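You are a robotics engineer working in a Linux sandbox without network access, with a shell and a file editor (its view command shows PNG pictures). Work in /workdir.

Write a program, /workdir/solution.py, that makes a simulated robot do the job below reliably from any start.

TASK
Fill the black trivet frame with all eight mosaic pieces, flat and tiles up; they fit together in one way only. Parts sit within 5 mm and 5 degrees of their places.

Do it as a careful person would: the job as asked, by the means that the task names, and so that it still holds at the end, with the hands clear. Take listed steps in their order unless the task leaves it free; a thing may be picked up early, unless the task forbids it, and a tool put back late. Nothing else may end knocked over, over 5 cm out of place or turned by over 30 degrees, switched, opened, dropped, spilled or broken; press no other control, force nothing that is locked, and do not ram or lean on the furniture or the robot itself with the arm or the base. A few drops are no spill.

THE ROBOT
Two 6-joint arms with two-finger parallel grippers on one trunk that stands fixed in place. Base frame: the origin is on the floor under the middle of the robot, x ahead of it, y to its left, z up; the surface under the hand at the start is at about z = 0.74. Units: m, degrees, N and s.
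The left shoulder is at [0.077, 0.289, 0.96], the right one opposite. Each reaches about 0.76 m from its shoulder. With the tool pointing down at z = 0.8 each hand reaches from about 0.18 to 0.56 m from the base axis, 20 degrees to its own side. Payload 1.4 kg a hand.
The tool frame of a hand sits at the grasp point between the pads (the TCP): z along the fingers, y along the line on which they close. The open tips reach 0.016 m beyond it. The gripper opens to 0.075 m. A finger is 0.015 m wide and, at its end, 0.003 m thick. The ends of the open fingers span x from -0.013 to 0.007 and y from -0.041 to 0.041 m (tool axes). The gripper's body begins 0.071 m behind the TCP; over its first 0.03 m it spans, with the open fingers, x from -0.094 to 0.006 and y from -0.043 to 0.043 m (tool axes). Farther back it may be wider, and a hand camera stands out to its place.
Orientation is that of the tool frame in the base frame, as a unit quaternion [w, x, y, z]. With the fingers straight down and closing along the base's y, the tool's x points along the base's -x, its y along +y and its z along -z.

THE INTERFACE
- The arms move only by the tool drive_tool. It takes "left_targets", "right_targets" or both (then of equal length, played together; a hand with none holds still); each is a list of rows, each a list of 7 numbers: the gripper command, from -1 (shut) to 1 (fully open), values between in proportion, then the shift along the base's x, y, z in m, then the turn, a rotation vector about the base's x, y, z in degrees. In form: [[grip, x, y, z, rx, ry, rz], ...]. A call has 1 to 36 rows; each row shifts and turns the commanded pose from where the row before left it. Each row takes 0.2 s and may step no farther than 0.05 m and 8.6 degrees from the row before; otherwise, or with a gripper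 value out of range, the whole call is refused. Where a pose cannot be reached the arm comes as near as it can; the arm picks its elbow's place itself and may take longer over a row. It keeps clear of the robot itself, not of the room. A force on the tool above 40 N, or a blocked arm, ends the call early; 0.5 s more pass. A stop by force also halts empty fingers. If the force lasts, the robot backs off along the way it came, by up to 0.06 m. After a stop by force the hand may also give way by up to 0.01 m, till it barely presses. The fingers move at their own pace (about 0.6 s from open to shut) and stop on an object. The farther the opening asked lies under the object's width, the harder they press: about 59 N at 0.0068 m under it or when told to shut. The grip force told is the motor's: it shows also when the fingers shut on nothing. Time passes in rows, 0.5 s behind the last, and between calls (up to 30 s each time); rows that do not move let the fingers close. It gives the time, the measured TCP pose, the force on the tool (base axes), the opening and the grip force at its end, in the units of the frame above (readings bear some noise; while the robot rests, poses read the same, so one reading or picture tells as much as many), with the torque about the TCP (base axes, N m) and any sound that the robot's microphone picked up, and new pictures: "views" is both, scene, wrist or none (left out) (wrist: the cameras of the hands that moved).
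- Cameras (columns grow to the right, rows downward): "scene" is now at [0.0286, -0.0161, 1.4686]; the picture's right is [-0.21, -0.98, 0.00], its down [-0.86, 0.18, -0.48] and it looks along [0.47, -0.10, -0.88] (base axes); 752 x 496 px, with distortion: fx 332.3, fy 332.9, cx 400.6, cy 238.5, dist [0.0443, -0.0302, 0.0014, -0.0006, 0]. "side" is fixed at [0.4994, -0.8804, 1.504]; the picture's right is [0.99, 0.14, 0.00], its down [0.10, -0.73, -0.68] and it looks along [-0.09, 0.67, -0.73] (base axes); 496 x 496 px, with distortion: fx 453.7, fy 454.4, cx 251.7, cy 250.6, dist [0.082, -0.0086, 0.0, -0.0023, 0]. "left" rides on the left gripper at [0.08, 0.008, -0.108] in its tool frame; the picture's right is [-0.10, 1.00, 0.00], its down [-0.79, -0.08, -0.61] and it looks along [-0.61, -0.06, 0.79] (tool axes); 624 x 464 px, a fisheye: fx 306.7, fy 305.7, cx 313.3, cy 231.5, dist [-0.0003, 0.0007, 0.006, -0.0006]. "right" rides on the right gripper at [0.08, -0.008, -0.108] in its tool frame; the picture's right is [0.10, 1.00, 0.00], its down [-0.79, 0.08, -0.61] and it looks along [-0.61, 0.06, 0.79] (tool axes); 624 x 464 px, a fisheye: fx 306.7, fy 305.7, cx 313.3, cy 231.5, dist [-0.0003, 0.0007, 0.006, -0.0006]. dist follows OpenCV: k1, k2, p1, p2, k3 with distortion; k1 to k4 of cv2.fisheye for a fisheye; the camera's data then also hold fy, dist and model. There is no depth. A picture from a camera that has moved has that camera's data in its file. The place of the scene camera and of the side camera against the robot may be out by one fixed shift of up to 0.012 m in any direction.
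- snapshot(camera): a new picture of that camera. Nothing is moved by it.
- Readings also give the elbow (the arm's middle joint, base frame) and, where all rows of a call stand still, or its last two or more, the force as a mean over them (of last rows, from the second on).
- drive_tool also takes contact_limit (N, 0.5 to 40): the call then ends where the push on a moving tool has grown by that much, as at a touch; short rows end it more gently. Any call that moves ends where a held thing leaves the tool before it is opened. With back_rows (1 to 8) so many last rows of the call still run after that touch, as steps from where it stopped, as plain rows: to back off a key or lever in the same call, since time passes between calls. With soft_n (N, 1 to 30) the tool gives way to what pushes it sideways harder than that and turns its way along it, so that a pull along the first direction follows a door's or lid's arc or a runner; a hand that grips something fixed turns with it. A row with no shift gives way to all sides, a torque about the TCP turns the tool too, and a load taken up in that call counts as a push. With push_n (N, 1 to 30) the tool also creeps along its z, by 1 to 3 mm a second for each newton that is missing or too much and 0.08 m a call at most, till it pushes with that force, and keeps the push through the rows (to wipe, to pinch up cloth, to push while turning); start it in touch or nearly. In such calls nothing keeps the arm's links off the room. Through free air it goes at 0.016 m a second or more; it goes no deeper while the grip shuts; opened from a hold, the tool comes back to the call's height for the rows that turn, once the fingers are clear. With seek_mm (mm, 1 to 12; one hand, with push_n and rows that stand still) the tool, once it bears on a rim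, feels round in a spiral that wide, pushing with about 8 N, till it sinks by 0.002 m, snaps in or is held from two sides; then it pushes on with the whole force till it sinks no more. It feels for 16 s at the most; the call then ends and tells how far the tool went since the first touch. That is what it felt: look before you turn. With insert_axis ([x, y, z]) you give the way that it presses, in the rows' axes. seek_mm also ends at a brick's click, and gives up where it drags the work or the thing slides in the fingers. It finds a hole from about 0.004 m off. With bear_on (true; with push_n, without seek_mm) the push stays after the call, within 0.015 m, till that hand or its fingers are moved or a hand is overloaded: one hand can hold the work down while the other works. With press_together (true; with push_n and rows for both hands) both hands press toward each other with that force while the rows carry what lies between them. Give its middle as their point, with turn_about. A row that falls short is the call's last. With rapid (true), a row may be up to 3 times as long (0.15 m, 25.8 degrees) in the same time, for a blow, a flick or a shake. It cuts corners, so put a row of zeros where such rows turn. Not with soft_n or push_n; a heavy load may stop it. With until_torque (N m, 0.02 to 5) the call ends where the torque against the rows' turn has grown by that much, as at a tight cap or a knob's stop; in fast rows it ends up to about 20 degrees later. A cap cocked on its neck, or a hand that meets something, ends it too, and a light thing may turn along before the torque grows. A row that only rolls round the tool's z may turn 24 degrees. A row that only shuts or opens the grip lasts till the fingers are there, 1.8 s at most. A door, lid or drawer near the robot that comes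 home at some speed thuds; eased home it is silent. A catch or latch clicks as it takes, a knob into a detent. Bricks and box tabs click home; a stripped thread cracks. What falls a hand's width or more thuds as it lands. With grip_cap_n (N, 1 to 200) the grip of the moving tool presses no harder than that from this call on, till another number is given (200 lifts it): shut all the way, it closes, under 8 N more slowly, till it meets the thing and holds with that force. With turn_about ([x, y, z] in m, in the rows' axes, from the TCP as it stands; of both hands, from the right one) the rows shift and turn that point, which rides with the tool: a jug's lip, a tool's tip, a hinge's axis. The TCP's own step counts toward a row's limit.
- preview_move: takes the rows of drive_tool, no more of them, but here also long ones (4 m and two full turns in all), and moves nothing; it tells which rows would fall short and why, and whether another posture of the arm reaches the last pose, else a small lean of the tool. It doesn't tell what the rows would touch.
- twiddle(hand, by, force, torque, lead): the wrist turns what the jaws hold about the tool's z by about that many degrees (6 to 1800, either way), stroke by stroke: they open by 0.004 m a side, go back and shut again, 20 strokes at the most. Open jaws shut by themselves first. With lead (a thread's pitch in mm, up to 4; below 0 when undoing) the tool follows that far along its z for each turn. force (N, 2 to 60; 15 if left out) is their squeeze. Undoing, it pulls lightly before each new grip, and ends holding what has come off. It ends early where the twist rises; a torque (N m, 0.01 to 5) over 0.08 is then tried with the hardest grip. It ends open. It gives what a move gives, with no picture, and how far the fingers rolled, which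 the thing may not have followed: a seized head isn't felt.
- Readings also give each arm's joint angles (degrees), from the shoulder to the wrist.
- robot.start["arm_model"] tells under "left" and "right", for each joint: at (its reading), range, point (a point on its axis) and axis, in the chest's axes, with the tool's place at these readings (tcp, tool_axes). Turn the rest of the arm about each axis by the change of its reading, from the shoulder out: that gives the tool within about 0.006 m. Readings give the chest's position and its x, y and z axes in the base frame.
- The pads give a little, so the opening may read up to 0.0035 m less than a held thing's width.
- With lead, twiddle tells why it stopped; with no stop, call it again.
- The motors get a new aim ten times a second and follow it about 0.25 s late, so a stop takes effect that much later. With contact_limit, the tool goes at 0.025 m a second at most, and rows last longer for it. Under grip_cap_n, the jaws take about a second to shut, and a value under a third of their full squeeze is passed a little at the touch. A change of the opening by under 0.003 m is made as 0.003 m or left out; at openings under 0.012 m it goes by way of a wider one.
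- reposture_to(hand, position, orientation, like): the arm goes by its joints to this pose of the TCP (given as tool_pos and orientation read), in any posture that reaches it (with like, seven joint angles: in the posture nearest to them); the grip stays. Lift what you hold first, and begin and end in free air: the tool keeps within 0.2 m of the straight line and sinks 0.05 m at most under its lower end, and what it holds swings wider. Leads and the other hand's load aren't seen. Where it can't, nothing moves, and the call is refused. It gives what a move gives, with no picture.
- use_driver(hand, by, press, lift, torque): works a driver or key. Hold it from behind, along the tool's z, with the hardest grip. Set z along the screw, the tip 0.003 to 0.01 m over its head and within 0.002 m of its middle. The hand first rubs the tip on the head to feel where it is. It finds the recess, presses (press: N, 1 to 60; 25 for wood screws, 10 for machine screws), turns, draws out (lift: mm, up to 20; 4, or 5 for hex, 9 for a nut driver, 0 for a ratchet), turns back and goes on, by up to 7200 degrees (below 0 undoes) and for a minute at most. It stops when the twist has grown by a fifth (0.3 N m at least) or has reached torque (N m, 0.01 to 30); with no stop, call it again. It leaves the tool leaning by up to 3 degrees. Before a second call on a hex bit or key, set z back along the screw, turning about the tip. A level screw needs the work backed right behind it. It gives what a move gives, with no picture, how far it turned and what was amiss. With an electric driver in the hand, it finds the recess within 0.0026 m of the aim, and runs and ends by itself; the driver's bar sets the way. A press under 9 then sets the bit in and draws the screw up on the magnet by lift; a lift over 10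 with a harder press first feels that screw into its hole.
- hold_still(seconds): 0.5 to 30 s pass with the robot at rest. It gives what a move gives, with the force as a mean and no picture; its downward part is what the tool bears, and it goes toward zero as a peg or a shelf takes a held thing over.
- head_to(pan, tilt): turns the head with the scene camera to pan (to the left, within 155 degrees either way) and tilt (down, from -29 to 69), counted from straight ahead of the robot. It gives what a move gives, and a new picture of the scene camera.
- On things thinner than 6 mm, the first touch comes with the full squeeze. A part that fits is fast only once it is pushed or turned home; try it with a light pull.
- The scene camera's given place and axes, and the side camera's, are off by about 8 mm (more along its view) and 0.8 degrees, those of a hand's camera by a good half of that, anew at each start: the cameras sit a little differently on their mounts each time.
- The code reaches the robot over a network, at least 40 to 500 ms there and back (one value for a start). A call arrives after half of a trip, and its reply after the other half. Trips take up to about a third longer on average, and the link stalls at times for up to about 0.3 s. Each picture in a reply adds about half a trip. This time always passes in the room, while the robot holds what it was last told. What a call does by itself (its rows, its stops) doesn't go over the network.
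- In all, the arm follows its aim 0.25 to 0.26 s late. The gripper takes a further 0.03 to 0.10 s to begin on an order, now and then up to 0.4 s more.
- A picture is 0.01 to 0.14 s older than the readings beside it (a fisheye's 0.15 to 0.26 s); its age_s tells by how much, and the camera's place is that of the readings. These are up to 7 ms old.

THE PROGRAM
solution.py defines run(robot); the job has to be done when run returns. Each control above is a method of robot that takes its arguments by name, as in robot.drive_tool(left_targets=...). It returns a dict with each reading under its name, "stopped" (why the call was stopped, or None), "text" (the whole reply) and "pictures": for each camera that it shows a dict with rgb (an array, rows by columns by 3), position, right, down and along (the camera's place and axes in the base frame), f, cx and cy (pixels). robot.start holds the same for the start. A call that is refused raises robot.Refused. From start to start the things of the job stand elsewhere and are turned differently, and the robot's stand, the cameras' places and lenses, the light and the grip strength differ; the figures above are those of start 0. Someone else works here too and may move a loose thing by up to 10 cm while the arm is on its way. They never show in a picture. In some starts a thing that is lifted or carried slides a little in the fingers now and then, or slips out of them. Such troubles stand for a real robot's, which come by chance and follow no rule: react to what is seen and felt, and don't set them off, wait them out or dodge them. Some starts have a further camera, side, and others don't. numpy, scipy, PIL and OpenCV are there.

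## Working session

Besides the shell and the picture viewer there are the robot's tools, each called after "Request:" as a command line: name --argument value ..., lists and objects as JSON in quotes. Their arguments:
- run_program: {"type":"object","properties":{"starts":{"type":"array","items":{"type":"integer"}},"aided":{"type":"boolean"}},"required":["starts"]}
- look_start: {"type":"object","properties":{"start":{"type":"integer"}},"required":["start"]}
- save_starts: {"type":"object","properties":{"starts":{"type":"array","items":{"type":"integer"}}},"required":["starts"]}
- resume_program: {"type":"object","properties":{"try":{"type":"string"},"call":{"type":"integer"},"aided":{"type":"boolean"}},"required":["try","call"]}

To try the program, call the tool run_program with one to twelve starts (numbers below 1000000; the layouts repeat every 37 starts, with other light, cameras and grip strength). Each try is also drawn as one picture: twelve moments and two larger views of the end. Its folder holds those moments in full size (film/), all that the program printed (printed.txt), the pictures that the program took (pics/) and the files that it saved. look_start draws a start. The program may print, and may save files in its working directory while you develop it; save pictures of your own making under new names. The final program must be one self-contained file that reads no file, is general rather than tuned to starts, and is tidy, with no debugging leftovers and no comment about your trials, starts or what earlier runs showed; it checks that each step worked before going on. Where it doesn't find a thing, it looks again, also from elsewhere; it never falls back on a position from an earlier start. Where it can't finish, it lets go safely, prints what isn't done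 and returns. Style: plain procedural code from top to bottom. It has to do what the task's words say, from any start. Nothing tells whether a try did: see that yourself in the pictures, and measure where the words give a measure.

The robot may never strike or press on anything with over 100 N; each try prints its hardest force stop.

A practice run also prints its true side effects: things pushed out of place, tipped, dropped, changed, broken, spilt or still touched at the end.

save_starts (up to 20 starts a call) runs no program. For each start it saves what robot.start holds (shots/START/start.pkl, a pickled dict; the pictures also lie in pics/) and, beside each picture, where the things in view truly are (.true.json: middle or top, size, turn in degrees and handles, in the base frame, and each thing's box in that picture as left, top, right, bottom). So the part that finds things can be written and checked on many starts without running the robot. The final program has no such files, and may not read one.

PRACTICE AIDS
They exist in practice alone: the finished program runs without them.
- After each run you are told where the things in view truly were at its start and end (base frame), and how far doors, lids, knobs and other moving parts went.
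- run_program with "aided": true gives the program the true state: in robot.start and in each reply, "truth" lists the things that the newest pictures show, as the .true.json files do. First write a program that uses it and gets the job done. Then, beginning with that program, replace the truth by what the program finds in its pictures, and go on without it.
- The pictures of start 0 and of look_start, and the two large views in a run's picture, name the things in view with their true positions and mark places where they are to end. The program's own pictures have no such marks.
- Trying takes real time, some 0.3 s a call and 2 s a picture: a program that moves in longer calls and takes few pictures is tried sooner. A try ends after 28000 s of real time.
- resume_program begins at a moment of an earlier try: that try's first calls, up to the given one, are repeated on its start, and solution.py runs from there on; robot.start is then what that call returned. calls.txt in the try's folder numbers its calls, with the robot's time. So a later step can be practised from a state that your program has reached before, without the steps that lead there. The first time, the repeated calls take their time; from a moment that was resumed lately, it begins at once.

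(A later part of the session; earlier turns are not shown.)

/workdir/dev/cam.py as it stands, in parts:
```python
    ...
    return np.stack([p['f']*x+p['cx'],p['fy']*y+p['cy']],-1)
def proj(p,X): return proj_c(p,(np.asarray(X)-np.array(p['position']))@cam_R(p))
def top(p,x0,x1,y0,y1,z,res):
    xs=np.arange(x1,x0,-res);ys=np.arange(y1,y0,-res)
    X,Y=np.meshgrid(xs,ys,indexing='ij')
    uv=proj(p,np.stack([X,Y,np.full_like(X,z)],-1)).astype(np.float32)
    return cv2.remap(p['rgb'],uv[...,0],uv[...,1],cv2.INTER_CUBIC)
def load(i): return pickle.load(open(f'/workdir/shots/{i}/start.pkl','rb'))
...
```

View /workdir/dev/z.png

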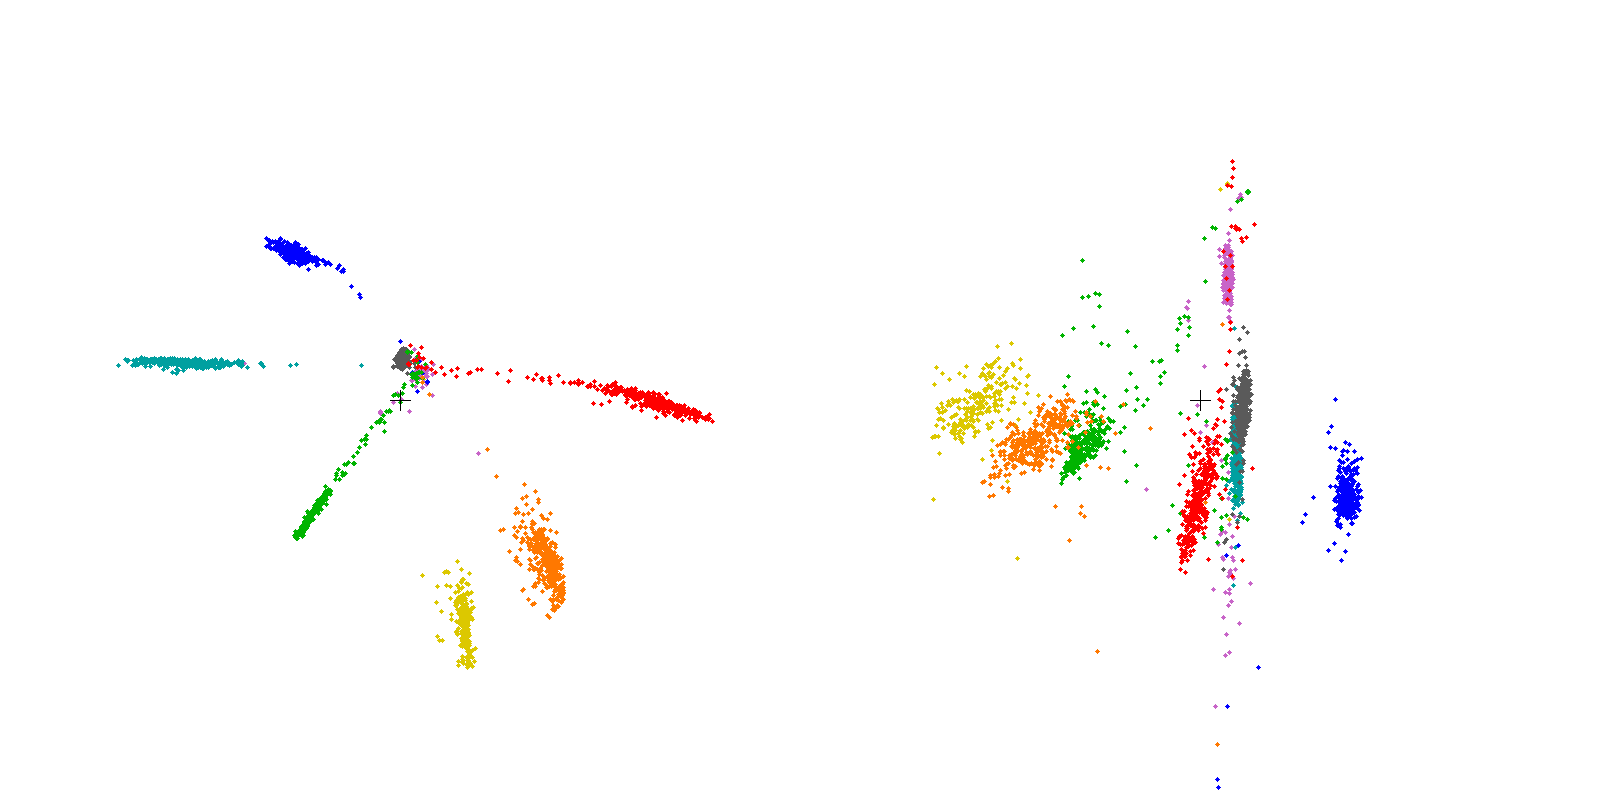

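```bash
cd /workdir/dev; cat > vis.py <<'E'
import cv2
import numpy as np
from scipy.spatial.transform import Rotation

# ---------------------------------------------------------------- the mosaic

TILING = ["red    red    red    grey   grey   grey",
          "red    yellow yellow grey   teal   grey",
          "red    yellow orange orange teal   teal",
          "blue   orange orange teal   teal   green",
          "blue   orange white  green  green  green",
          "blue   blue   white  white  white  green"]
TINT = {"red": (0.89, -0.11), "yellow": (0.17, -0.96), "orange": (0.49, -0.73), "blue": (-0.49, 0.45),
        "teal": (-0.94, 0.03), "green": (-0.42, -0.55), "grey": (-0.07, 0.05), "white": (0.0, 0.0)}
TABLE_TINT = np.array([-0.08, -0.11])
PIECES = list(TINT)
TABLE_Z = 0.74
PITCH, TILE_HALF, PIECE_HALF, PIECE_H = 0.026, 0.0115, 0.0125, 0.016
FRAME_HALF, POCKET_HALF, FRAME_H, FLOOR_H = 0.0865, 0.0785, 0.015, 0.004
AXES = np.array([[1.0, 0, 0], [0, 1, 0], [-1, 0, 0], [0, -1, 0]])
UP = np.array([0.0, 0, 1])

SOLVED = {n: np.array([[(2.5 - r) * PITCH, (2.5 - c) * PITCH, 0.0] for r, row in enumerate(TILING)
                       for c, word in enumerate(row.split()) if word == n]) for n in PIECES}
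HOME = {n: (c.min(0) + c.max(0)) / 2 for n, c in SOLVED.items()}
CELLS = {n: SOLVED[n] - HOME[n] for n in PIECES}


# ---------------------------------------------------------------- poses

def turn(vector):
    return Rotation.from_rotvec(vector).as_matrix()


def turn_of(rotation):
    return Rotation.from_matrix(rotation).as_rotvec()


def pose(position, rotation=np.eye(3)):
    result = np.eye(4)
    result[:3, :3], result[:3, 3] = rotation, position
    return result


def flat(position, yaw):
    return pose(position, turn(UP * yaw))


def yaw_of(t):
    return np.arctan2(t[1, 0] - t[0, 1], t[0, 0] + t[1, 1])


def tilt_of(t):
    return np.degrees(np.arccos(np.clip(t[2, 2], -1, 1)))


def wrap(angle):
    return (angle + np.pi) % (2 * np.pi) - np.pi


def inverse(t):
    return pose(-t[:3, :3].T @ t[:3, 3], t[:3, :3].T)


def apply(t, points):
    return points @ t[:3, :3].T + t[:3, 3]


def nudged(t, step):
    """The pose shifted by step[:3] and turned about its own origin by step[3:]."""
    return pose(t[:3, 3] + step[:3], turn(step[3:]) @ t[:3, :3])


def gap(a, b):
    """The step that nudges pose b onto pose a."""
    return np.r_[a[:3, 3] - b[:3, 3], turn_of(a[:3, :3] @ b[:3, :3].T)]


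def ramp(x, low, high):
    return np.clip((x - low) / (high - low), 0, 1)


# ---------------------------------------------------------------- pictures

def camera_pose(picture):
    axes = np.stack([picture["right"], picture["down"], picture["along"]], 1)
    return pose(picture["position"], Rotation.from_matrix(axes).as_matrix())


def project(view, points):
    """Pixels of points given in the camera's frame."""
    x, y, z = points[..., 0], points[..., 1], points[..., 2]
    k = view["dist"]
    if view["model"] == "fisheye":
        r = np.hypot(x, y) + 1e-12
        a = np.arctan2(r, z)
        a2 = a * a
        scale = a * (1 + a2 * (k[0] + a2 * (k[1] + a2 * (k[2] + a2 * k[3])))) / r
        u, v = x * scale, y * scale
    else:
        z = np.maximum(z, 1e-3)
        x, y = x / z, y / z
        r2 = np.minimum(x * x + y * y, 2.5)
        scale = 1 + r2 * (k[0] + r2 * (k[1] + r2 * k[4]))
        u = x * scale + 2 * k[2] * x * y + k[3] * (r2 + 2 * x * x)
        v = y * scale + k[2] * (r2 + 2 * y * y) + 2 * k[3] * x * y
    return np.stack([view["f"] * u + view["cx"], view["fy"] * v + view["cy"]], -1)


def sample(image, pixels, outside=0.0):
    """The image's values at these pixels, interpolated."""
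    count = pixels[..., 0].size
    grid = np.zeros((count // 1024 + 1, 1024, 2), np.float32)
    grid.reshape(-1, 2)[:count] = pixels.reshape(-1, 2)
    values = cv2.remap(image, grid, None, cv2.INTER_LINEAR, borderValue=outside)
    return values.reshape(-1, *image.shape[2:])[:count].reshape(pixels.shape[:-1] + image.shape[2:])


def make_view(picture, hidden=None):
    """A picture with its colours measured against those of the table top."""
    view = dict(picture)
    smooth = cv2.GaussianBlur(picture["rgb"].astype(np.float32), (0, 0), 0.7)
    logs = np.log(cv2.GaussianBlur(smooth, (0, 0), 0.8) + 8)
    tint = np.stack([logs[..., 0] - logs[..., 1], logs[..., 2] - logs[..., 1]], -1)
    light = logs.mean(-1)
    rows, columns = np.indices(light.shape)
    clear = np.ones(light.shape, np.uint8)
    if picture["model"] == "fisheye":
        clear[np.hypot(columns - picture["cx"], rows - picture["cy"]) > 325] = 0
    if hidden is not None:
        clear[hidden > 0] = 0
    clear = cv2.erode(clear, np.ones((5, 5)), borderValue=0).astype(np.float32)
    green = -tint.sum(-1)
    table = (clear > 0) & (green > 0.1) & (green < 0.45) & (np.abs(tint[..., 0] + 0.06) < 0.2) & (light > 3.8)
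    base = np.median(tint[table], 0) if table.any() else TABLE_TINT
    tint = tint - base + TABLE_TINT
    table = ramp(np.linalg.norm(tint - TABLE_TINT, axis=-1), 0.11, 0.05).astype(np.float32) * clear
    level = np.median(light[table > 0.5]) if table.max() > 0.5 else np.median(light)
    weight = cv2.blur(table, (61, 61))
    local = (cv2.blur(table * (light - level), (61, 61))) / (weight + 0.03)
    view.update(smooth=smooth, tint=tint.astype(np.float32), light=light - level - local, table=table, clear=clear)
    return view


def likeness(view, name):
    """How well each pixel suits the colour of this thing, from 0 to 1."""
    tint, light = view["tint"], view["light"]
    strength = np.linalg.norm(tint, axis=-1)
    if name == "frame":
        result = ramp(strength, 0.16, 0.1) * ramp(light, -0.25, -0.5) * (1 - view["table"])
    elif name == "white":
        result = ramp(strength, 0.11, 0.06) * ramp(light, 0.05, 0.3)
    elif name == "grey":
        result = ramp(np.linalg.norm(tint - TINT[name], axis=-1), 0.085, 0.04) * ramp(light, -0.75, -0.45)
    else:
        aim = np.array(TINT[name]) / np.linalg.norm(TINT[name])
        least = 0.2 if name == "green" else 0.13
        result = ramp(tint @ aim / (strength + 1e-6), 0.95, 0.985) * ramp(strength, least, least + 0.12)
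    return (result * view["clear"]).astype(np.float32)


# ---------------------------------------------------------------- finding things

def probes(name, eye):
    """Points in a thing's own frame that should show its colour, and points around it that should not."""
    if name == "frame":
        points, _, outward, _ = frame_edges(eye, inner=False)
        return points[::2] - 0.004 * outward[::2], points[::2] + 0.005 * outward[::2]
    cells = CELLS[name]
    corners = 0.006 * (AXES + np.roll(AXES, 1, 0))
    inside = (cells[:, None] + corners).reshape(-1, 3)
    outside = np.array([c + 0.0185 * a for c in cells for a in AXES
                        if np.linalg.norm(cells - c - PITCH * a, axis=1).min() > 0.001])
    return inside + PIECE_H * UP, outside + PIECE_H * UP


def match(view, camera, name, guess, reach, yaws, step):
    """The best fit by colour among poses shifted and turned in the plane of a guess: (score, pose)."""
    like, to_camera = likeness(view, name), inverse(camera) @ guess
    inside, outside = probes(name, apply(inverse(guess), camera[:3, 3]))
    line = np.arange(-round(reach / step), round(reach / step) + 1) * step
    shifts = np.stack([*np.meshgrid(line, line), np.zeros((len(line), len(line)))], -1).reshape(-1, 1, 3)
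    around = view["table"] if name == "frame" else view["clear"] - like
    best = (-1.0, guess)
    for yaw in yaws:
        pixels = project(view, apply(to_camera, shifts + np.r_[inside, outside] @ turn(UP * yaw).T))
        seen = sample(view["clear"], pixels)
        n = len(inside)
        own = sample(like, pixels[:, :n]).sum(1) / (seen[:, :n].sum(1) + 0.1 * n)
        other = (sample(around, pixels[:, n:]).sum(1) + 0.5) / (seen[:, n:].sum(1) + 1)
        score = own * other - 0.02 * (np.linalg.norm(shifts[:, 0], axis=1) / max(reach, 0.02)) ** 2
        if score.max() > best[0]:
            best = (score.max(), guess @ flat(shifts[score.argmax(), 0], yaw))
    return best


def tile_edges(name):
    """Points on the edges of a piece's tile faces, with the edges' directions and outward normals."""
    along = np.roll(AXES, 1, 0)
    spots = np.array([-0.007, -0.0025, 0.0025, 0.007])
    ring = (AXES[:, None] * TILE_HALF + along[:, None] * spots[:, None]).reshape(-1, 3)
    count = len(CELLS[name])
    points = (CELLS[name][:, None] + ring).reshape(-1, 3) + PIECE_H * UP
    return (points, np.tile(np.repeat(along, 4, 0), (count, 1)), np.tile(np.repeat(AXES, 4, 0), (count, 1)),
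            np.zeros(len(points), int))


def frame_edges(eye, inner=True):
    """The same for the frame's outline (kind 1) and the top edges of its inner walls (kind 2) as seen from eye."""
    parts = []
    spots = np.linspace(-1, 1, 24)[:, None]
    for outward, along in zip(AXES, np.roll(AXES, 1, 0)):
        facing = eye @ outward > FRAME_HALF
        lines = [(outward * FRAME_HALF + UP * (0 if facing else FRAME_H), FRAME_HALF - 0.005, outward, 1)]
        if inner and eye @ outward < POCKET_HALF - 0.25 * eye[2]:
            lines.append((outward * POCKET_HALF + UP * FRAME_H, POCKET_HALF - 0.005, -outward, 2))
        for middle, half, normal, kind in lines:
            parts.append((middle + spots * half * along, np.tile(along, (24, 1)), np.tile(normal, (24, 1)),
                          np.full(24, kind)))
    return tuple(np.concatenate(p) for p in zip(*parts))


def boxes_of(name):
    """A thing as boxes in its own frame: (middles, half sizes)."""
    if name == "frame":
        wall = (FRAME_HALF - POCKET_HALF) / 2
        across = np.abs(AXES) * wall + np.abs(np.roll(AXES, 1, 0)) * FRAME_HALF
        return AXES * (POCKET_HALF + wall) + UP * FRAME_H / 2, across + UP * FRAME_H / 2
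    return CELLS[name] + UP * PIECE_H / 2, np.tile([PIECE_HALF, PIECE_HALF, PIECE_H / 2], (len(CELLS[name]), 1))


def covered(points, eye, things):
    """Which of the points these things hide from the eye."""
    result = np.zeros(len(points), bool)
    for name, place in things.items():
        middles, halves = boxes_of(name)
        start = apply(inverse(place), points)[:, None]
        ray = apply(inverse(place), eye) - start + 1e-12
        low, high = (middles - halves - start) / ray, (middles + halves - start) / ray
        enter, leave = np.minimum(low, high).max(-1), np.maximum(low, high).min(-1)
        result |= ((enter < leave) & (leave > 0.002) & (enter < 1)).any(1)
    return result


def edge_offsets(view, pixels, normals, inward, outward, kinds):
    """Where the picture's edge lies along each normal, in pixels; nan where there is none."""
    steps = np.arange(-np.ceil(inward.max()) - 1, np.ceil(outward.max()) + 1.1, 0.5)
    sideways = normals[:, ::-1] * [1, -1]
    line = pixels[:, None] + normals[:, None] * steps[:, None]
    colours = sum(sample(view["smooth"], line + s * sideways[:, None]) for s in (-1.5, 0, 1.5)) / 3
    change = colours[:, 2:] - colours[:, :-2]
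    slope = np.linalg.norm(change, axis=-1)
    slope[kinds == 1] = np.maximum(change[kinds == 1] @ np.float32([0.3, 1.3, 0.1]), 0)
    slope[kinds == 2] = np.maximum(-change[kinds == 2].sum(-1), 0)
    left, middle, right, steps = slope[:, :-2], slope[:, 1:-1], slope[:, 2:], steps[2:-2]
    height = middle * ((middle >= left) & (middle > right) & (steps >= -inward[:, None]) & (steps <= outward[:, None]))
    share = np.where(kinds == 0, 0.3, 0.99)[:, None]
    peaks = height > np.maximum(4.0, share * height.max(1, keepdims=True))
    rows, first = np.arange(len(pixels)), peaks.argmax(1)
    a, b, c = left[rows, first], middle[rows, first], right[rows, first]
    offsets = steps[first] + 0.25 * (a - c) / np.minimum(a - 2 * b + c, -1e-6)
    return np.where(peaks.any(1), offsets, np.nan)


def linearise(view, camera, points, tangents, outward):
    """Pixels of edge points, the edges' normals in the picture, and pixels along these per metre that a point moves."""
    local = apply(inverse(camera), points)
    pixels = project(view, local)
    jacobian = (project(view, local[:, None] + 1e-5 * camera[:3, :3]) - pixels[:, None]) / 1e-5
    normals = np.einsum("ni,nij->nj", tangents, jacobian)[:, ::-1] * [1, -1]
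    normals /= np.linalg.norm(normals, axis=1, keepdims=True)
    gain = np.einsum("nij,nj->ni", jacobian, normals)
    sign = np.sign((gain * outward).sum(1))[:, None]
    return pixels, normals * sign, gain * sign


def fit(view, camera, things, slack, others=None, ranges=(0.005, 0.003, 0.0015, 0.0015), debug=None):
    """Moves the camera and the things till their edges lie on the picture's.

    slack gives, for each of them, how far it may be off (shifts and turns in base axes). Returns the camera,
    the things, and for each thing the number of edge points in view and the share of them that fit."""
    names = list(things)
    poses = [camera] + [things[n] for n in names]
    priors = list(poses)
    stiffness = 1 / np.concatenate([slack["camera"]] + [slack[n] for n in names]) ** 2
    quality = {}
    for reach in ranges:
        eye = poses[0][:3, 3]
        placed = {**(others or {}), **dict(zip(names, poses[1:]))}
        rows, offsets = [], []
        for i, name in enumerate(names, 1):
            place = poses[i]
            points, tangents, outward, kinds = (frame_edges(apply(inverse(place), eye)) if name == "frame"
                                                else tile_edges(name))
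            points, tangents, outward = apply(place, points), tangents @ place[:3, :3].T, outward @ place[:3, :3].T
            pixels, normals, gain = linearise(view, poses[0], points, tangents, outward)
            scale = (gain * outward).sum(1)
            rest = {n: t for n, t in placed.items() if n != name and np.linalg.norm(gap(t, place)[:3]) < 0.17}
            beyond = np.where(kinds == 0, 0.0, 0.002)[:, None]
            good = ((sample(view["clear"], pixels) > 0.99) & (scale > 200)
                    & ~covered(points - 0.0025 * outward + 0.001 * UP, eye, rest)
                    & ~covered(points + beyond * outward + 0.001 * UP, eye, rest))
            quality[name] = (int(good.sum()), 0.0)
            if not good.any():
                continue
            span = np.maximum(reach * scale[good], 1.5)
            found = edge_offsets(view, pixels[good], normals[good], span, span, kinds[good])
            quality[name] = (int(good.sum()), float(np.mean(np.abs(found) < 0.9)))
            if debug is not None:
                debug[name] = (pixels[good], normals[good], found, np.flatnonzero(good), scale[good], kinds[good])
            keep = np.flatnonzero(good)[np.isfinite(found)]
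            row = np.zeros((len(keep), 6 * len(poses)))
            row[:, :6] = -np.c_[gain[keep], np.cross(points[keep] - eye, gain[keep])]
            row[:, 6 * i:6 * i + 6] = np.c_[gain[keep], np.cross(points[keep] - place[:3, 3], gain[keep])]
            rows.append(row)
            offsets.append(found[np.isfinite(found)])
        if not rows:
            break
        rows, offsets = np.concatenate(rows), np.concatenate(offsets)
        pull = np.concatenate([gap(a, b) for a, b in zip(priors, poses)])
        step = np.zeros(len(pull))
        for width in np.geomspace(max(reach * 800, 1.0), 0.5, 6):
            weight = 1 / (1 + ((offsets - rows @ step) / width) ** 2)
            step = np.linalg.solve(rows.T * weight @ rows + np.diag(stiffness),
                                   rows.T @ (weight * offsets) + stiffness * pull)
        poses = [nudged(t, s) for t, s in zip(poses, step.reshape(-1, 6))]
    return poses[0], dict(zip(names, poses[1:])), quality


def search(view, camera, name, zone):
    """Looks for a thing lying on the table in a zone (x from, to, y from, to): candidates (score, pose), best first."""
    xs, ys = np.arange(zone[0], zone[1], 0.004), np.arange(zone[2], zone[3], 0.004)
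    grid = np.stack([*np.meshgrid(xs, ys, indexing="ij"), np.full((len(xs), len(ys)), TABLE_Z + PIECE_H)], -1)
    like = sample(likeness(view, name), project(view, apply(inverse(camera), grid)))
    size = 43 if name == "frame" else 19
    blob = cv2.blur(like, (size, size)) - cv2.blur(like, (size + 14, size + 14))
    blob = cv2.GaussianBlur(blob, (0, 0), 2)
    tops = np.argwhere((blob >= cv2.dilate(blob, np.ones((11, 11)))) & (blob > 0.02))
    found = []
    for i, j in sorted(tops, key=lambda t: -blob[t[0], t[1]])[:5]:
        yaws = np.radians(np.arange(-45, 45, 5) if name == "frame" else np.arange(0, 360, 10))
        _, place = match(view, camera, name, pose([xs[i], ys[j], TABLE_Z]), 0.024, yaws, 0.004)
        found.append(match(view, camera, name, place, 0.004, np.radians(np.arange(-6, 7, 2)), 0.001))
    return sorted(found, key=lambda f: -f[0])
E
cat > t1.py <<'E'
from vis import *
from cam import load,truth
import json,sys,time
names=['frame','yellow','white','blue','teal','grey','green','orange','red']
FLAT=np.array([.02,.02,1e-5,1e-4,1e-4,.2])
for i in map(int,sys.argv[1:]):
    s=load(i);T=json.load(open(f'/workdir/shots/{i}/pics/000_side.true.json'))['things']
    T=[t for t in T if t['name']!='leaflet']
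    if len(T)<9: print(i,'skip');continue
    vis=[t['centre'] for t in json.load(open(f'/workdir/shots/{i}/pics/000_scene.true.json'))['things']]
    t0=time.time()
    p=s['pictures']['scene'];v=make_view(p);C=camera_pose(p)
    o=[]
    for n,t in zip(names,T):
        c=search(v,C,n,(.15,.85,-.85,.6))
        if not c: o.append(f'{n[:3]} none');continue
        P=c[0][1];e=np.linalg.norm(P[:2,3]-t['centre'][:2]);ey=np.degrees(wrap((yaw_of(P)-np.radians(t['yaw']))*(4 if n=='frame' else 1)))/(4 if n=='frame' else 1)
        bad=e>.035 or abs(ey)>8
        o.append(f"{n[:3]} {c[0][0]:.2f}/{c[1][0] if len(c)>1 else 0:.2f}"+(f" BAD({e*1000:.0f},{ey:.0f},{t['centre'] in vis})" if bad else ''))
    print(i,'%.1fs'%(time.time()-t0),' | '.join(o))
E
python3 t1.py $(seq 0 39)
```

```text
0 0.8s fra 0.63/0.32 | yel 0.69/0.10 BAD(16,40,True) | whi 0.65/0.56 BAD(967,-96,True) | blu 0.87/0.00 | tea 0.87/0.00 | gre 0.86/0.34 | gre 0.87/0.00 | ora 0.73/0.26 | red 0.61/0.13
1 0.8s fra 0.51/0.29 | yel 0.83/0.34 | whi 0.50/0.48 BAD(1017,154,True) | blu 0.87/0.00 | tea 0.87/0.00 | gre 0.87/0.27 | gre 0.87/0.00 | ora 0.82/0.53 | red 0.87/0.00
2 0.6s fra 0.79/0.32 BAD(38,0,True) | yel 0.72/0.00 BAD(43,-137,True) | whi 0.53/0.52 BAD(447,102,True) | blu 0.87/0.00 | tea 0.87/0.00 | gre 0.87/0.35 | gre none | ora 0.74/0.16 | red 0.78/0.00 BAD(33,-10,True)
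3 0.8s fra 0.72/0.37 | yel 0.86/0.29 | whi 0.54/0.51 BAD(276,-122,True) | blu 0.87/0.00 | tea 0.87/0.00 | gre 0.87/0.43 | gre 0.87/0.00 | ora 0.80/0.50 | red 0.87/0.00
4 0.7s fra 0.51/0.32 | yel 0.74/0.25 | whi 0.62/0.53 BAD(271,-89,True) | blu 0.87/0.00 | tea 0.87/0.00 | gre 0.41/0.22 | gre 0.87/0.00 | ora 0.81/0.54 | red 0.87/0.00
5 0.7s fra 0.49/0.33 | yel 0.69/0.00 | whi 0.46/0.43 BAD(234,65,True) | blu 0.87/0.00 | tea 0.87/0.00 | gre 0.42/0.26 | gre 0.67/0.00 | ora 0.79/0.14 | red 0.87/0.00
6 0.7s fra 0.82/0.39 | yel 0.67/0.22 BAD(44,-131,True) | whi 0.58/0.51 BAD(341,121,True) | blu 0.87/0.00 | tea 0.87/0.00 | gre 0.87/0.23 | gre 0.28/0.21 BAD(14,109,True) | ora 0.74/0.20 | red 0.87/0.00
7 0.6s fra 0.88/0.30 | yel 0.84/0.00 | whi 0.50/0.49 BAD(1169,-106,True) | blu 0.87/0.00 | tea 0.87/0.00 | gre 0.80/0.43 | gre 0.87/0.00 | ora 0.86/0.00 | red 0.87/0.00
8 0.7s fra 0.83/0.34 | yel 0.86/0.00 | whi 0.58/0.53 BAD(694,-5,True) | blu 0.87/0.00 | tea 0.87/0.00 | gre 0.87/0.28 | gre 0.87/0.00 | ora 0.84/0.25 | red 0.87/0.00
9 0.7s fra 0.85/0.33 | yel 0.82/0.00 | whi 0.58/0.53 BAD(615,-146,True) | blu 0.87/0.00 BAD(43,-1,True) | tea 0.87/0.00 | gre 0.87/0.16 BAD(35,1,True) | gre 0.50/0.35 BAD(23,21,True) | ora 0.73/0.22 BAD(38,-1,True) | red 0.87/0.10
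10 0.8s fra 0.77/0.32 | yel 0.77/0.28 | whi 0.54/0.53 BAD(257,167,True) | blu 0.87/0.00 | tea 0.87/0.00 | gre 0.86/0.22 | gre 0.87/0.00 | ora 0.81/0.63 | red 0.87/0.00
11 0.8s fra 0.71/0.36 | yel 0.76/0.28 BAD(10,-51,True) | whi 0.60/0.56 BAD(209,-89,True) | blu 0.87/0.00 | tea 0.87/0.00 | gre 0.20/0.12 BAD(243,150,True) | gre 0.72/0.00 | ora 0.80/0.18 | red 0.87/0.14
12 0.7s fra 0.61/0.29 | yel 0.67/0.00 BAD(26,-131,True) | whi 0.53/0.49 BAD(454,100,True) | blu 0.87/0.00 | tea 0.87/0.00 | gre 0.87/0.15 | gre 0.36/0.24 BAD(28,75,True) | ora 0.61/0.17 BAD(28,175,True) | red 0.87/0.12
13 0.7s fra 0.81/0.37 | yel 0.81/0.00 | whi 0.61/0.54 BAD(666,114,True) | blu 0.87/0.00 | tea 0.87/0.00 | gre 0.87/0.14 | gre 0.79/0.00 | ora 0.79/0.21 | red 0.87/0.12
14 0.7s fra 0.63/0.34 | yel 0.72/0.18 BAD(9,132,True) | whi 0.62/0.57 BAD(220,-114,True) | blu 0.28/0.24 BAD(42,174,True) | tea 0.87/0.00 | gre 0.87/0.00 | gre 0.87/0.00 | ora 0.73/0.30 | red 0.87/0.00
15 0.8s fra 0.31/0.31 BAD(599,-22,True) | yel 0.83/0.24 | whi 0.87/0.59 | blu 0.87/0.00 | tea 0.87/0.00 | gre 0.31/0.30 BAD(362,34,True) | gre 0.87/0.00 | ora 0.76/0.17 | red 0.83/0.00
16 0.8s fra 0.80/0.34 | yel 0.72/0.27 BAD(24,133,True) | whi 0.50/0.49 BAD(562,-116,True) | blu 0.87/0.00 | tea 0.87/0.00 | gre 0.87/0.23 | gre 0.87/0.00 | ora 0.84/0.21 | red 0.87/0.00
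17 0.7s fra 0.30/0.24 BAD(461,-16,True) | yel 0.74/0.28 BAD(20,-136,True) | whi 0.51/0.50 BAD(213,-171,True) | blu 0.47/0.00 | tea 0.87/0.00 | gre 0.87/0.31 | gre 0.60/0.00 | ora 0.85/0.00 | red 0.87/0.09
18 0.8s fra 0.79/0.35 | yel 0.72/0.17 BAD(34,-134,True) | whi 0.58/0.50 BAD(220,145,True) | blu 0.54/0.37 | tea 0.87/0.00 | gre 0.81/0.40 | gre 0.86/0.00 | ora 0.85/0.07 | red 0.87/0.11
19 0.7s fra 0.68/0.32 | yel 0.85/0.00 | whi 0.60/0.54 BAD(154,-111,True) | blu 0.87/0.00 | tea 0.87/0.00 | gre 0.87/0.21 | gre 0.69/0.00 | ora 0.87/0.00 | red 0.87/0.07
20 0.7s fra 0.56/0.38 | yel 0.86/0.11 | whi 0.58/0.55 BAD(349,-61,True) | blu 0.87/0.00 | tea 0.87/0.00 | gre 0.72/0.44 | gre none | ora 0.87/0.00 | red 0.70/0.52
21 0.8s fra 0.58/0.30 | yel 0.86/0.23 | whi 0.51/0.48 BAD(213,-148,True) | blu 0.87/0.00 | tea 0.87/0.00 | gre 0.85/0.47 | gre 0.87/0.00 | ora 0.85/0.17 | red 0.87/0.16
22 0.7s fra 0.74/0.38 | yel 0.81/0.07 | whi 0.55/0.54 BAD(528,-147,True) | blu 0.83/0.00 | tea 0.87/0.00 | gre 0.87/0.26 | gre 0.48/0.00 BAD(46,92,True) | ora 0.83/0.23 | red 0.87/0.17
23 0.8s fra 0.86/0.29 | yel 0.86/0.00 | whi 0.49/0.48 BAD(548,-166,True) | blu 0.87/0.09 | tea 0.87/0.00 | gre 0.87/0.39 | gre 0.87/0.00 | ora 0.87/0.00 | red 0.70/0.16
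24 0.8s fra 0.54/0.36 | yel 0.71/0.00 BAD(9,133,True) | whi 0.53/0.47 BAD(554,2,True) | blu 0.87/0.00 | tea 0.87/0.00 | gre 0.87/0.22 | gre 0.87/0.00 | ora 0.76/0.19 | red 0.87/0.12
25 0.7s fra 0.84/0.32 | yel 0.68/0.00 BAD(22,137,True) | whi 0.61/0.56 BAD(173,26,True) | blu 0.87/0.00 | tea 0.87/0.00 | gre 0.87/0.24 | gre 0.17/0.00 | ora 0.80/0.30 | red 0.87/0.00
26 0.8s fra 0.55/0.37 | yel 0.85/0.15 | whi 0.51/0.51 BAD(623,112,True) | blu 0.87/0.00 | tea 0.87/0.00 | gre 0.87/0.38 | gre 0.87/0.00 | ora 0.86/0.24 | red 0.87/0.00
27 0.7s fra 0.45/0.27 | yel 0.85/0.14 | whi 0.60/0.48 BAD(380,122,True) | blu 0.87/0.00 | tea 0.87/0.00 | gre 0.84/0.25 | gre 0.82/0.00 | ora 0.35/0.17 BAD(332,112,True) | red 0.87/0.00
28 0.8s fra 0.41/0.37 | yel 0.72/0.28 BAD(11,130,True) | whi 0.57/0.54 BAD(107,125,True) | blu 0.87/0.00 | tea 0.87/0.00 | gre 0.87/0.18 | gre 0.14/0.00 BAD(49,-138,True) | ora 0.62/0.29 | red 0.87/0.16
29 0.7s fra 0.88/0.34 | yel 0.86/0.00 | whi 0.50/0.50 BAD(469,81,True) | blu 0.87/0.00 | tea 0.87/0.00 | gre 0.87/0.27 | gre 0.87/0.00 | ora 0.87/0.16 | red 0.87/0.00
30 0.7s fra 0.75/0.38 | yel 0.74/0.00 BAD(32,136,True) | whi 0.64/0.51 BAD(647,-106,True) | blu 0.87/0.00 | tea 0.87/0.00 | gre 0.87/0.19 | gre 0.87/0.00 | ora 0.64/0.28 | red 0.87/0.00
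31 0.8s fra 0.52/0.35 | yel 0.85/0.21 | whi 0.60/0.54 BAD(632,166,True) | blu 0.87/0.00 | tea 0.87/0.00 | gre 0.87/0.21 | gre 0.15/0.14 BAD(37,-67,True) | ora 0.82/0.33 | red 0.87/0.12
32 0.8s fra 0.58/0.33 | yel 0.82/0.00 | whi 0.50/0.45 BAD(297,142,True) | blu 0.87/0.00 | tea 0.87/0.00 | gre 0.77/0.41 | gre 0.56/0.00 BAD(19,-127,True) | ora 0.82/0.00 | red 0.87/0.25
33 0.9s fra 0.50/0.27 | yel 0.86/0.24 | whi 0.55/0.52 BAD(974,71,True) | blu 0.87/0.00 | tea 0.87/0.00 | gre 0.86/0.24 | gre 0.79/0.00 | ora 0.84/0.50 | red 0.87/0.00
34 0.8s fra 0.33/0.32 BAD(481,43,True) | yel 0.71/0.28 BAD(16,-136,True) | whi 0.60/0.56 BAD(228,171,True) | blu none | tea 0.87/0.00 | gre 0.72/0.38 | gre 0.70/0.00 | ora 0.86/0.39 | red 0.87/0.00
35 0.9s fra 0.49/0.26 | yel 0.85/0.28 | whi 0.52/0.51 BAD(578,113,True) | blu 0.87/0.00 | tea 0.87/0.00 | gre 0.87/0.28 | gre 0.34/0.00 BAD(11,-113,True) | ora 0.84/0.21 | red 0.87/0.17
36 0.9s fra 0.79/0.28 | yel 0.73/0.29 BAD(28,-135,True) | whi 0.60/0.55 BAD(123,-31,True) | blu 0.87/0.00 | tea 0.87/0.00 | gre 0.87/0.29 | gre 0.86/0.00 | ora 0.61/0.32 | red 0.87/0.09
37 0.7s fra 0.85/0.35 | yel 0.74/0.00 BAD(20,-132,True) | whi 0.57/0.51 BAD(239,-6,True) | blu 0.87/0.00 | tea 0.87/0.00 | gre 0.87/0.20 | gre 0.87/0.00 | ora 0.62/0.16 | red 0.87/0.00
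38 0.8s fra 0.79/0.31 | yel 0.73/0.25 BAD(29,131,True) | whi 0.55/0.52 BAD(658,90,True) | blu 0.87/0.00 | tea 0.87/0.00 | gre 0.87/0.23 | gre 0.86/0.00 | ora 0.67/0.28 | red 0.87/0.00
39 0.7s fra 0.40/0.30 | yel 0.78/0.00 | whi 0.65/0.54 BAD(656,-26,True) | blu 0.87/0.00 | tea 0.87/0.00 | gre 0.87/0.24 | gre 0.54/0.00 BAD(17,-22,True) | ora 0.78/0.00 | red 0.87/0.00
```

```bash
cd /workdir/dev; python3 - <<'E'
import re
s=open('vis.py').read()
s=s.replace('''    size = 43 if name == "frame" else 19
    blob = cv2.blur(like, (size, size)) - cv2.blur(like, (size + 14, size + 14))
    blob = cv2.GaussianBlur(blob, (0, 0), 2)
''','''    size = 12 if name == "frame" else 5
    blob = cv2.GaussianBlur(like, (0, 0), size) - 1.5 * cv2.GaussianBlur(like, (0, 0), 2.2 * size)
''').replace("(blob > 0.02)","(blob > 0.01)")
s+='''

# ---------------------------------------------------------------- the hand's own outline

FINGER_OUTSIDE = np.array([[0.006, 0.0025, 0.015], [0.006, 0.0057, -0.005], [0.006, 0.010, -0.014],
                           [0.006, 0.0205, -0.039], [0.006, 0.022, -0.046], [0.006, 0.022, -0.065]])
FINGER_INSIDE = np.array([[0.006, 0.0, 0.016], [-0.003, 0.0, 0.016], [-0.065, 0.0, -0.045]])


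def gripper_mask(picture, mount, width):
    """The part of a hand camera's picture that the gripper takes up."""
    mask = np.zeros(picture["rgb"].shape[:2], np.uint8)
    to_camera = inverse(mount)
    for side in (-1, 1):
        outline = np.r_[FINGER_INSIDE[::-1], FINGER_OUTSIDE, [[0.006, -0.01, -0.075]]]
        outline = (outline + [0, width / 2, 0]) * [1, side, 1]
        cv2.fillPoly(mask, [np.round(project(picture, apply(to_camera, outline))).astype(np.int32)], 1)
    body = np.array([[0.006, -0.065, -0.06], [0.006, 0, -0.06], [0.006, 0.065, -0.06], [0.006, 0.07, -0.16],
                     [0.006, -0.07, -0.16]])
    cv2.fillPoly(mask, [np.round(project(picture, apply(to_camera, body))).astype(np.int32)], 1)
    return cv2.dilate(mask, np.ones((3, 3)))
'''
open('vis.py','w').write(s)
E
cat > dbg.py <<'E'
from vis import *
def tool_of(r,h):
    q=r[h+'_orientation']; return pose(r[h+'_tool_pos'],Rotation.from_quat([q[1],q[2],q[3],q[0]]).as_matrix())
def draw(view,debug,s=2.4,gamma=.75):
    im=cv2.resize((255*(view['rgb'][...,::-1]/255.)**gamma).astype(np.uint8),None,fx=s,fy=s,interpolation=cv2.INTER_CUBIC)
    cl=cv2.resize(view['clear'],None,fx=s,fy=s); e=cv2.Canny((cl*255).astype(np.uint8),50,100); im[e>0]=(255,128,0)
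    for n,(px,nr,f,*_) in debug.items():
        for p,k,o in zip(px,nr,f):
            q=((p+.5)*s-.5); c=(0,255,0) if abs(o)<.9 else (0,0,255)
            cv2.circle(im,tuple((q*16).astype(int)),16,c,-1,cv2.LINE_AA,4)
    return im
E
cat > t2.py <<'E'
from dbg import *
import pickle,time
np.set_printoptions(precision=2,suppress=True,linewidth=200)
names=['frame','yellow','white','blue','teal','grey','green','orange','red']
L=pickle.load(open('../runs/004_start0/log.pkl','rb'))
things={n:flat([*t['centre'][:2],.74],np.radians(t['yaw'])) for n,t in zip(names,L[0][1]['truth'])}
FLAT=np.array([.02,.02,1e-5,1e-4,1e-4,.2]);PIN=np.array([1e-5,1e-5,1e-5,1e-4,1e-4,1e-4])
err=np.eye(4)
for k,(tag,r) in enumerate(L):
    if 'right' not in r['pictures'] or k==0: continue
    t0=time.time()
    p=r['pictures']['right'];C0=camera_pose(p);T=tool_of(r,'right');mount=inverse(T)@C0
    v=make_view(p,gripper_mask(p,mount,r['right_width']));C=C0@err
    near=[n for n in names if np.linalg.norm(things[n][:2,3]-T[:2,3])<.3]
    th={n:match(v,C,n,things[n],.04,np.radians(np.arange(-8,9,2)),.002)[1] for n in near}
    d={}
    C,th,q=fit(v,C,th,{'camera':np.array([1e-5,1e-5,.02,.1,.1,1e-5]),**{n:FLAT for n in th}},debug=d)
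    A=things['frame']@inverse(th['frame']);C=A@C;th={n:A@t for n,t in th.items()}
    err=inverse(C0)@C
    g=gap(C@inverse(mount),T)
    rel=lambda n:np.r_[gap(th[n],things[n])[:2]*1000,np.degrees(gap(th[n],things[n])[5])]
    print(k,tag,T[:3,3]*1000,'err',g[:3]*1000,np.degrees(g[3:]),'blue',rel('blue'),'teal',rel('teal'),'%d %.2f'%q['frame'],'%d %.2f'%q['blue'])
    if k==3: cv2.imwrite('z.png',draw(v,d))
E
python3 t2.py
```

```text
1 over [ 389.9 -187.7  919.9] err [-7.85 -5.99  8.81] [ 1.33 -2.39  0.25] blue [-0.94 -0.77 -0.26] teal [-1.02 -0.93 -1.25] 144 1.00 64 0.98
2 over2 [ 389.8 -187.4  851. ] err [-5.72  0.03 13.15] [ 1.6  -2.49  0.09] blue [-0.66 -0.25 -0.28] teal [-0.72 -0.95 -1.11] 132 0.99 64 0.95
3 over3 [ 389.9 -187.7  810.7] err [-4.11  1.52 10.85] [ 1.41 -2.44  0.25] blue [ 0.46  0.17 -0.  ] teal [-0.78 -0.33 -1.31] 135 0.86 64 0.94
4 over3c [ 389.8 -187.6  810. ] err [-13.82   2.62   6.94] [ 1.38 -2.71  0.18] blue [-8.2   1.3  -0.25] teal [-8.43  0.72 -0.81] 132 0.84 64 0.95
5 x [ 391.9 -187.5  810.3] err [-6.14  0.32  6.3 ] [ 1.51 -2.36  0.22] blue [-0.41  0.37 -0.38] teal [-1.05 -1.08 -0.75] 132 0.86 64 0.86
6 x [ 393.3 -187.3  810.6] err [-5.26  0.94  6.6 ] [ 1.4  -2.61  0.06] blue [-0.35  0.09 -0.33] teal [-1.13 -1.09 -0.6 ] 131 0.89 64 0.92
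7 x [ 394.1 -186.9  810.6] err [-5.78  0.57  6.11] [ 1.45 -2.51  0.11] blue [-0.27  0.32 -0.26] teal [-1.65 -0.5  -2.15] 131 0.87 64 0.94
8 x [ 394.4 -187.2  810.1] err [-5.29  1.27  6.53] [ 1.39 -2.63  0.09] blue [-0.17  0.3  -0.23] teal [-1.11 -0.94 -1.37] 130 0.81 64 0.97
9 x [ 396.4 -187.5  809.9] err [-5.5   1.33  6.45] [ 1.46 -2.74  0.08] blue [-0.69  0.16 -0.51] teal [-0.82 -0.94 -1.46] 130 0.88 64 0.94
10 x [ 396.4 -187.5  810. ] err [-5.27  1.15  6.44] [ 1.4  -2.72  0.04] blue [-0.54  0.1  -0.38] teal [-0.67 -0.9  -0.52] 131 0.90 64 0.92
11 x [ 394.8 -187.5  809.3] err [-5.12  0.69  6.32] [ 1.47 -2.63  0.02] blue [-0.44  0.23 -0.56] teal [-1.04 -0.3  -1.06] 129 0.88 64 0.92
12 x [ 393.2 -187.3  809. ] err [-5.24  0.05  5.75] [ 1.38 -2.57 -0.12] blue [-0.72 -0.07 -0.61] teal [-0.62 -0.67 -1.01] 128 0.91 64 0.91
13 x [ 391.5 -188.   809.2] err [-4.74  0.06  6.35] [ 1.46 -2.43  0.04] blue [-0.13  0.34 -0.29] teal [-0.96 -0.79 -0.37] 130 0.90 64 0.94
14 x [ 390.6 -188.   809.3] err [-4.7  -0.12  5.51] [ 1.47 -2.38  0.04] blue [-0.13  0.43 -0.25] teal [-1.12 -0.67 -0.1 ] 131 0.83 64 0.94
15 x [ 389.7 -188.3  809.2] err [-3.87 -0.35  5.53] [ 1.51 -2.17  0.08] blue [0.27 0.75 0.05] teal [-1.53 -0.85 -0.24] 131 0.77 64 0.95
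16 x [ 387.7 -188.3  809.5] err [-4.33 -0.25  6.41] [ 1.38 -2.58 -0.16] blue [-0.2   0.16 -0.32] teal [-1.3  -0.71 -2.54] 134 0.90 64 0.92
17 y [ 390.5 -187.5  809.9] err [-5.6  -1.67  6.19] [ 1.59 -2.29  0.02] blue [-0.04  0.79 -0.31] teal [-1.45 -0.57 -2.42] 132 0.82 64 0.97
18 y [ 391.4 -186.   810.6] err [-4.27 -1.49  6.4 ] [ 1.49 -2.64 -0.26] blue [-0.52  0.31 -0.6 ] teal [-1.07 -0.6  -0.73] 130 0.75 64 0.88
19 y [ 391.4 -186.   810.6] err [-4.16 -0.92  6.57] [ 1.55 -2.44 -0.08] blue [-0.33  0.41 -0.18] teal [-1.45 -1.03 -1.08] 133 0.88 64 0.89
20 y [ 391.6 -184.1  810.2] err [-4.49 -1.57  7.05] [ 1.59 -2.46 -0.  ] blue [-0.16  0.64 -0.17] teal [-1.52 -0.72 -1.07] 134 0.83 64 0.88
21 y [ 391.3 -183.4  810.2] err [-4.32 -0.87  6.37] [ 1.43 -2.5  -0.08] blue [-0.12  0.24 -0.25] teal [-1.13 -0.91 -0.83] 134 0.87 64 0.92
22 y [ 391.7 -184.4  810. ] err [-4.26 -0.13  6.06] [ 1.56 -2.44  0.04] blue [-0.18  0.84 -0.42] teal [-1.13 -0.99 -0.58] 132 0.75 64 0.91
23 y [ 391.8 -184.4  810. ] err [-4.59 -0.02  6.29] [ 1.52 -2.41  0.14] blue [-0.27  0.67 -0.1 ] teal [-1.46 -0.75 -0.39] 134 0.81 64 0.86
24 y [ 392.2 -185.5  810.2] err [-4.85  1.14  6.35] [ 1.59 -2.43  0.27] blue [-0.46  0.71 -0.07] teal [-1.72 -0.79 -2.07] 133 0.81 64 0.92
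25 y [ 392.2 -185.6  810.2] err [-4.98  0.98  6.43] [ 1.55 -2.5   0.2 ] blue [-0.29  0.41 -0.33] teal [-1.35 -0.73 -1.44] 134 0.85 64 0.91
26 y [ 391.1 -187.3  809.6] err [-5.1   1.41  6.57] [ 1.53 -2.51  0.17] blue [-0.37  0.24 -0.38] teal [-0.92 -1.08 -0.37] 132 0.88 64 0.92
27 y [ 391.5 -188.5  809.6] err [-4.86  0.9   6.21] [ 1.51 -2.41  0.23] blue [ 0.18  0.57 -0.24] teal [-1.09 -0.35 -0.95] 130 0.83 64 0.91
28 y [ 391.  -189.4  809.2] err [-4.71  0.84  6.3 ] [ 1.48 -2.34  0.17] blue [ 0.    0.44 -0.24] teal [-1.42 -0.8  -1.84] 130 0.80 64 0.92
29 shut [ 390.8 -188.2  809.2] err [-4.38 -0.99  6.46] [ 1.62 -2.48 -0.02] blue [-0.25  0.61 -0.34] teal [ 0.07 -2.61 -8.19] 137 0.84 64 0.91
30 yaw45 [ 391.6 -187.2  809.1] err [-4.92 -8.82  9.86] [ 1.77 -1.92 -3.64] blue [-4.99 -9.04 -1.28] teal [ -0.19 -10.54  -2.11] 106 0.39 54 0.83
31 yaw-45 [ 390.  -187.7  808.8] err [-5.27  4.36  7.74] [ 1.09 -2.64  2.1 ] blue [-0.83 -0.29 -0.31] teal [-0.68 -1.14 -0.44] 107 0.88 45 0.84
32 tilt20 [ 389.5 -187.5  809.3] err [-5.94  0.42  7.28] [ 1.63 -1.75 -1.29] blue [0.02 0.56 0.31] teal [  1.83 -11.12 -12.14] 141 0.79 64 1.00
33 back [ 391.2 -187.9  810. ] err [-4.56  0.86  6.42] [ 1.06 -4.28  0.24] blue [ 0.08  0.14 -0.06] teal [-5.95  6.1  -6.04] 135 0.83 64 0.89
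34 touch [ 391.3 -188.   763.5] err [-13.3    2.41   6.95] [ 1.15 -2.39  0.2 ] blue [-7.4   1.2   0.51] teal [-5.37  1.37 -8.03] 132 0.82 64 1.00
```

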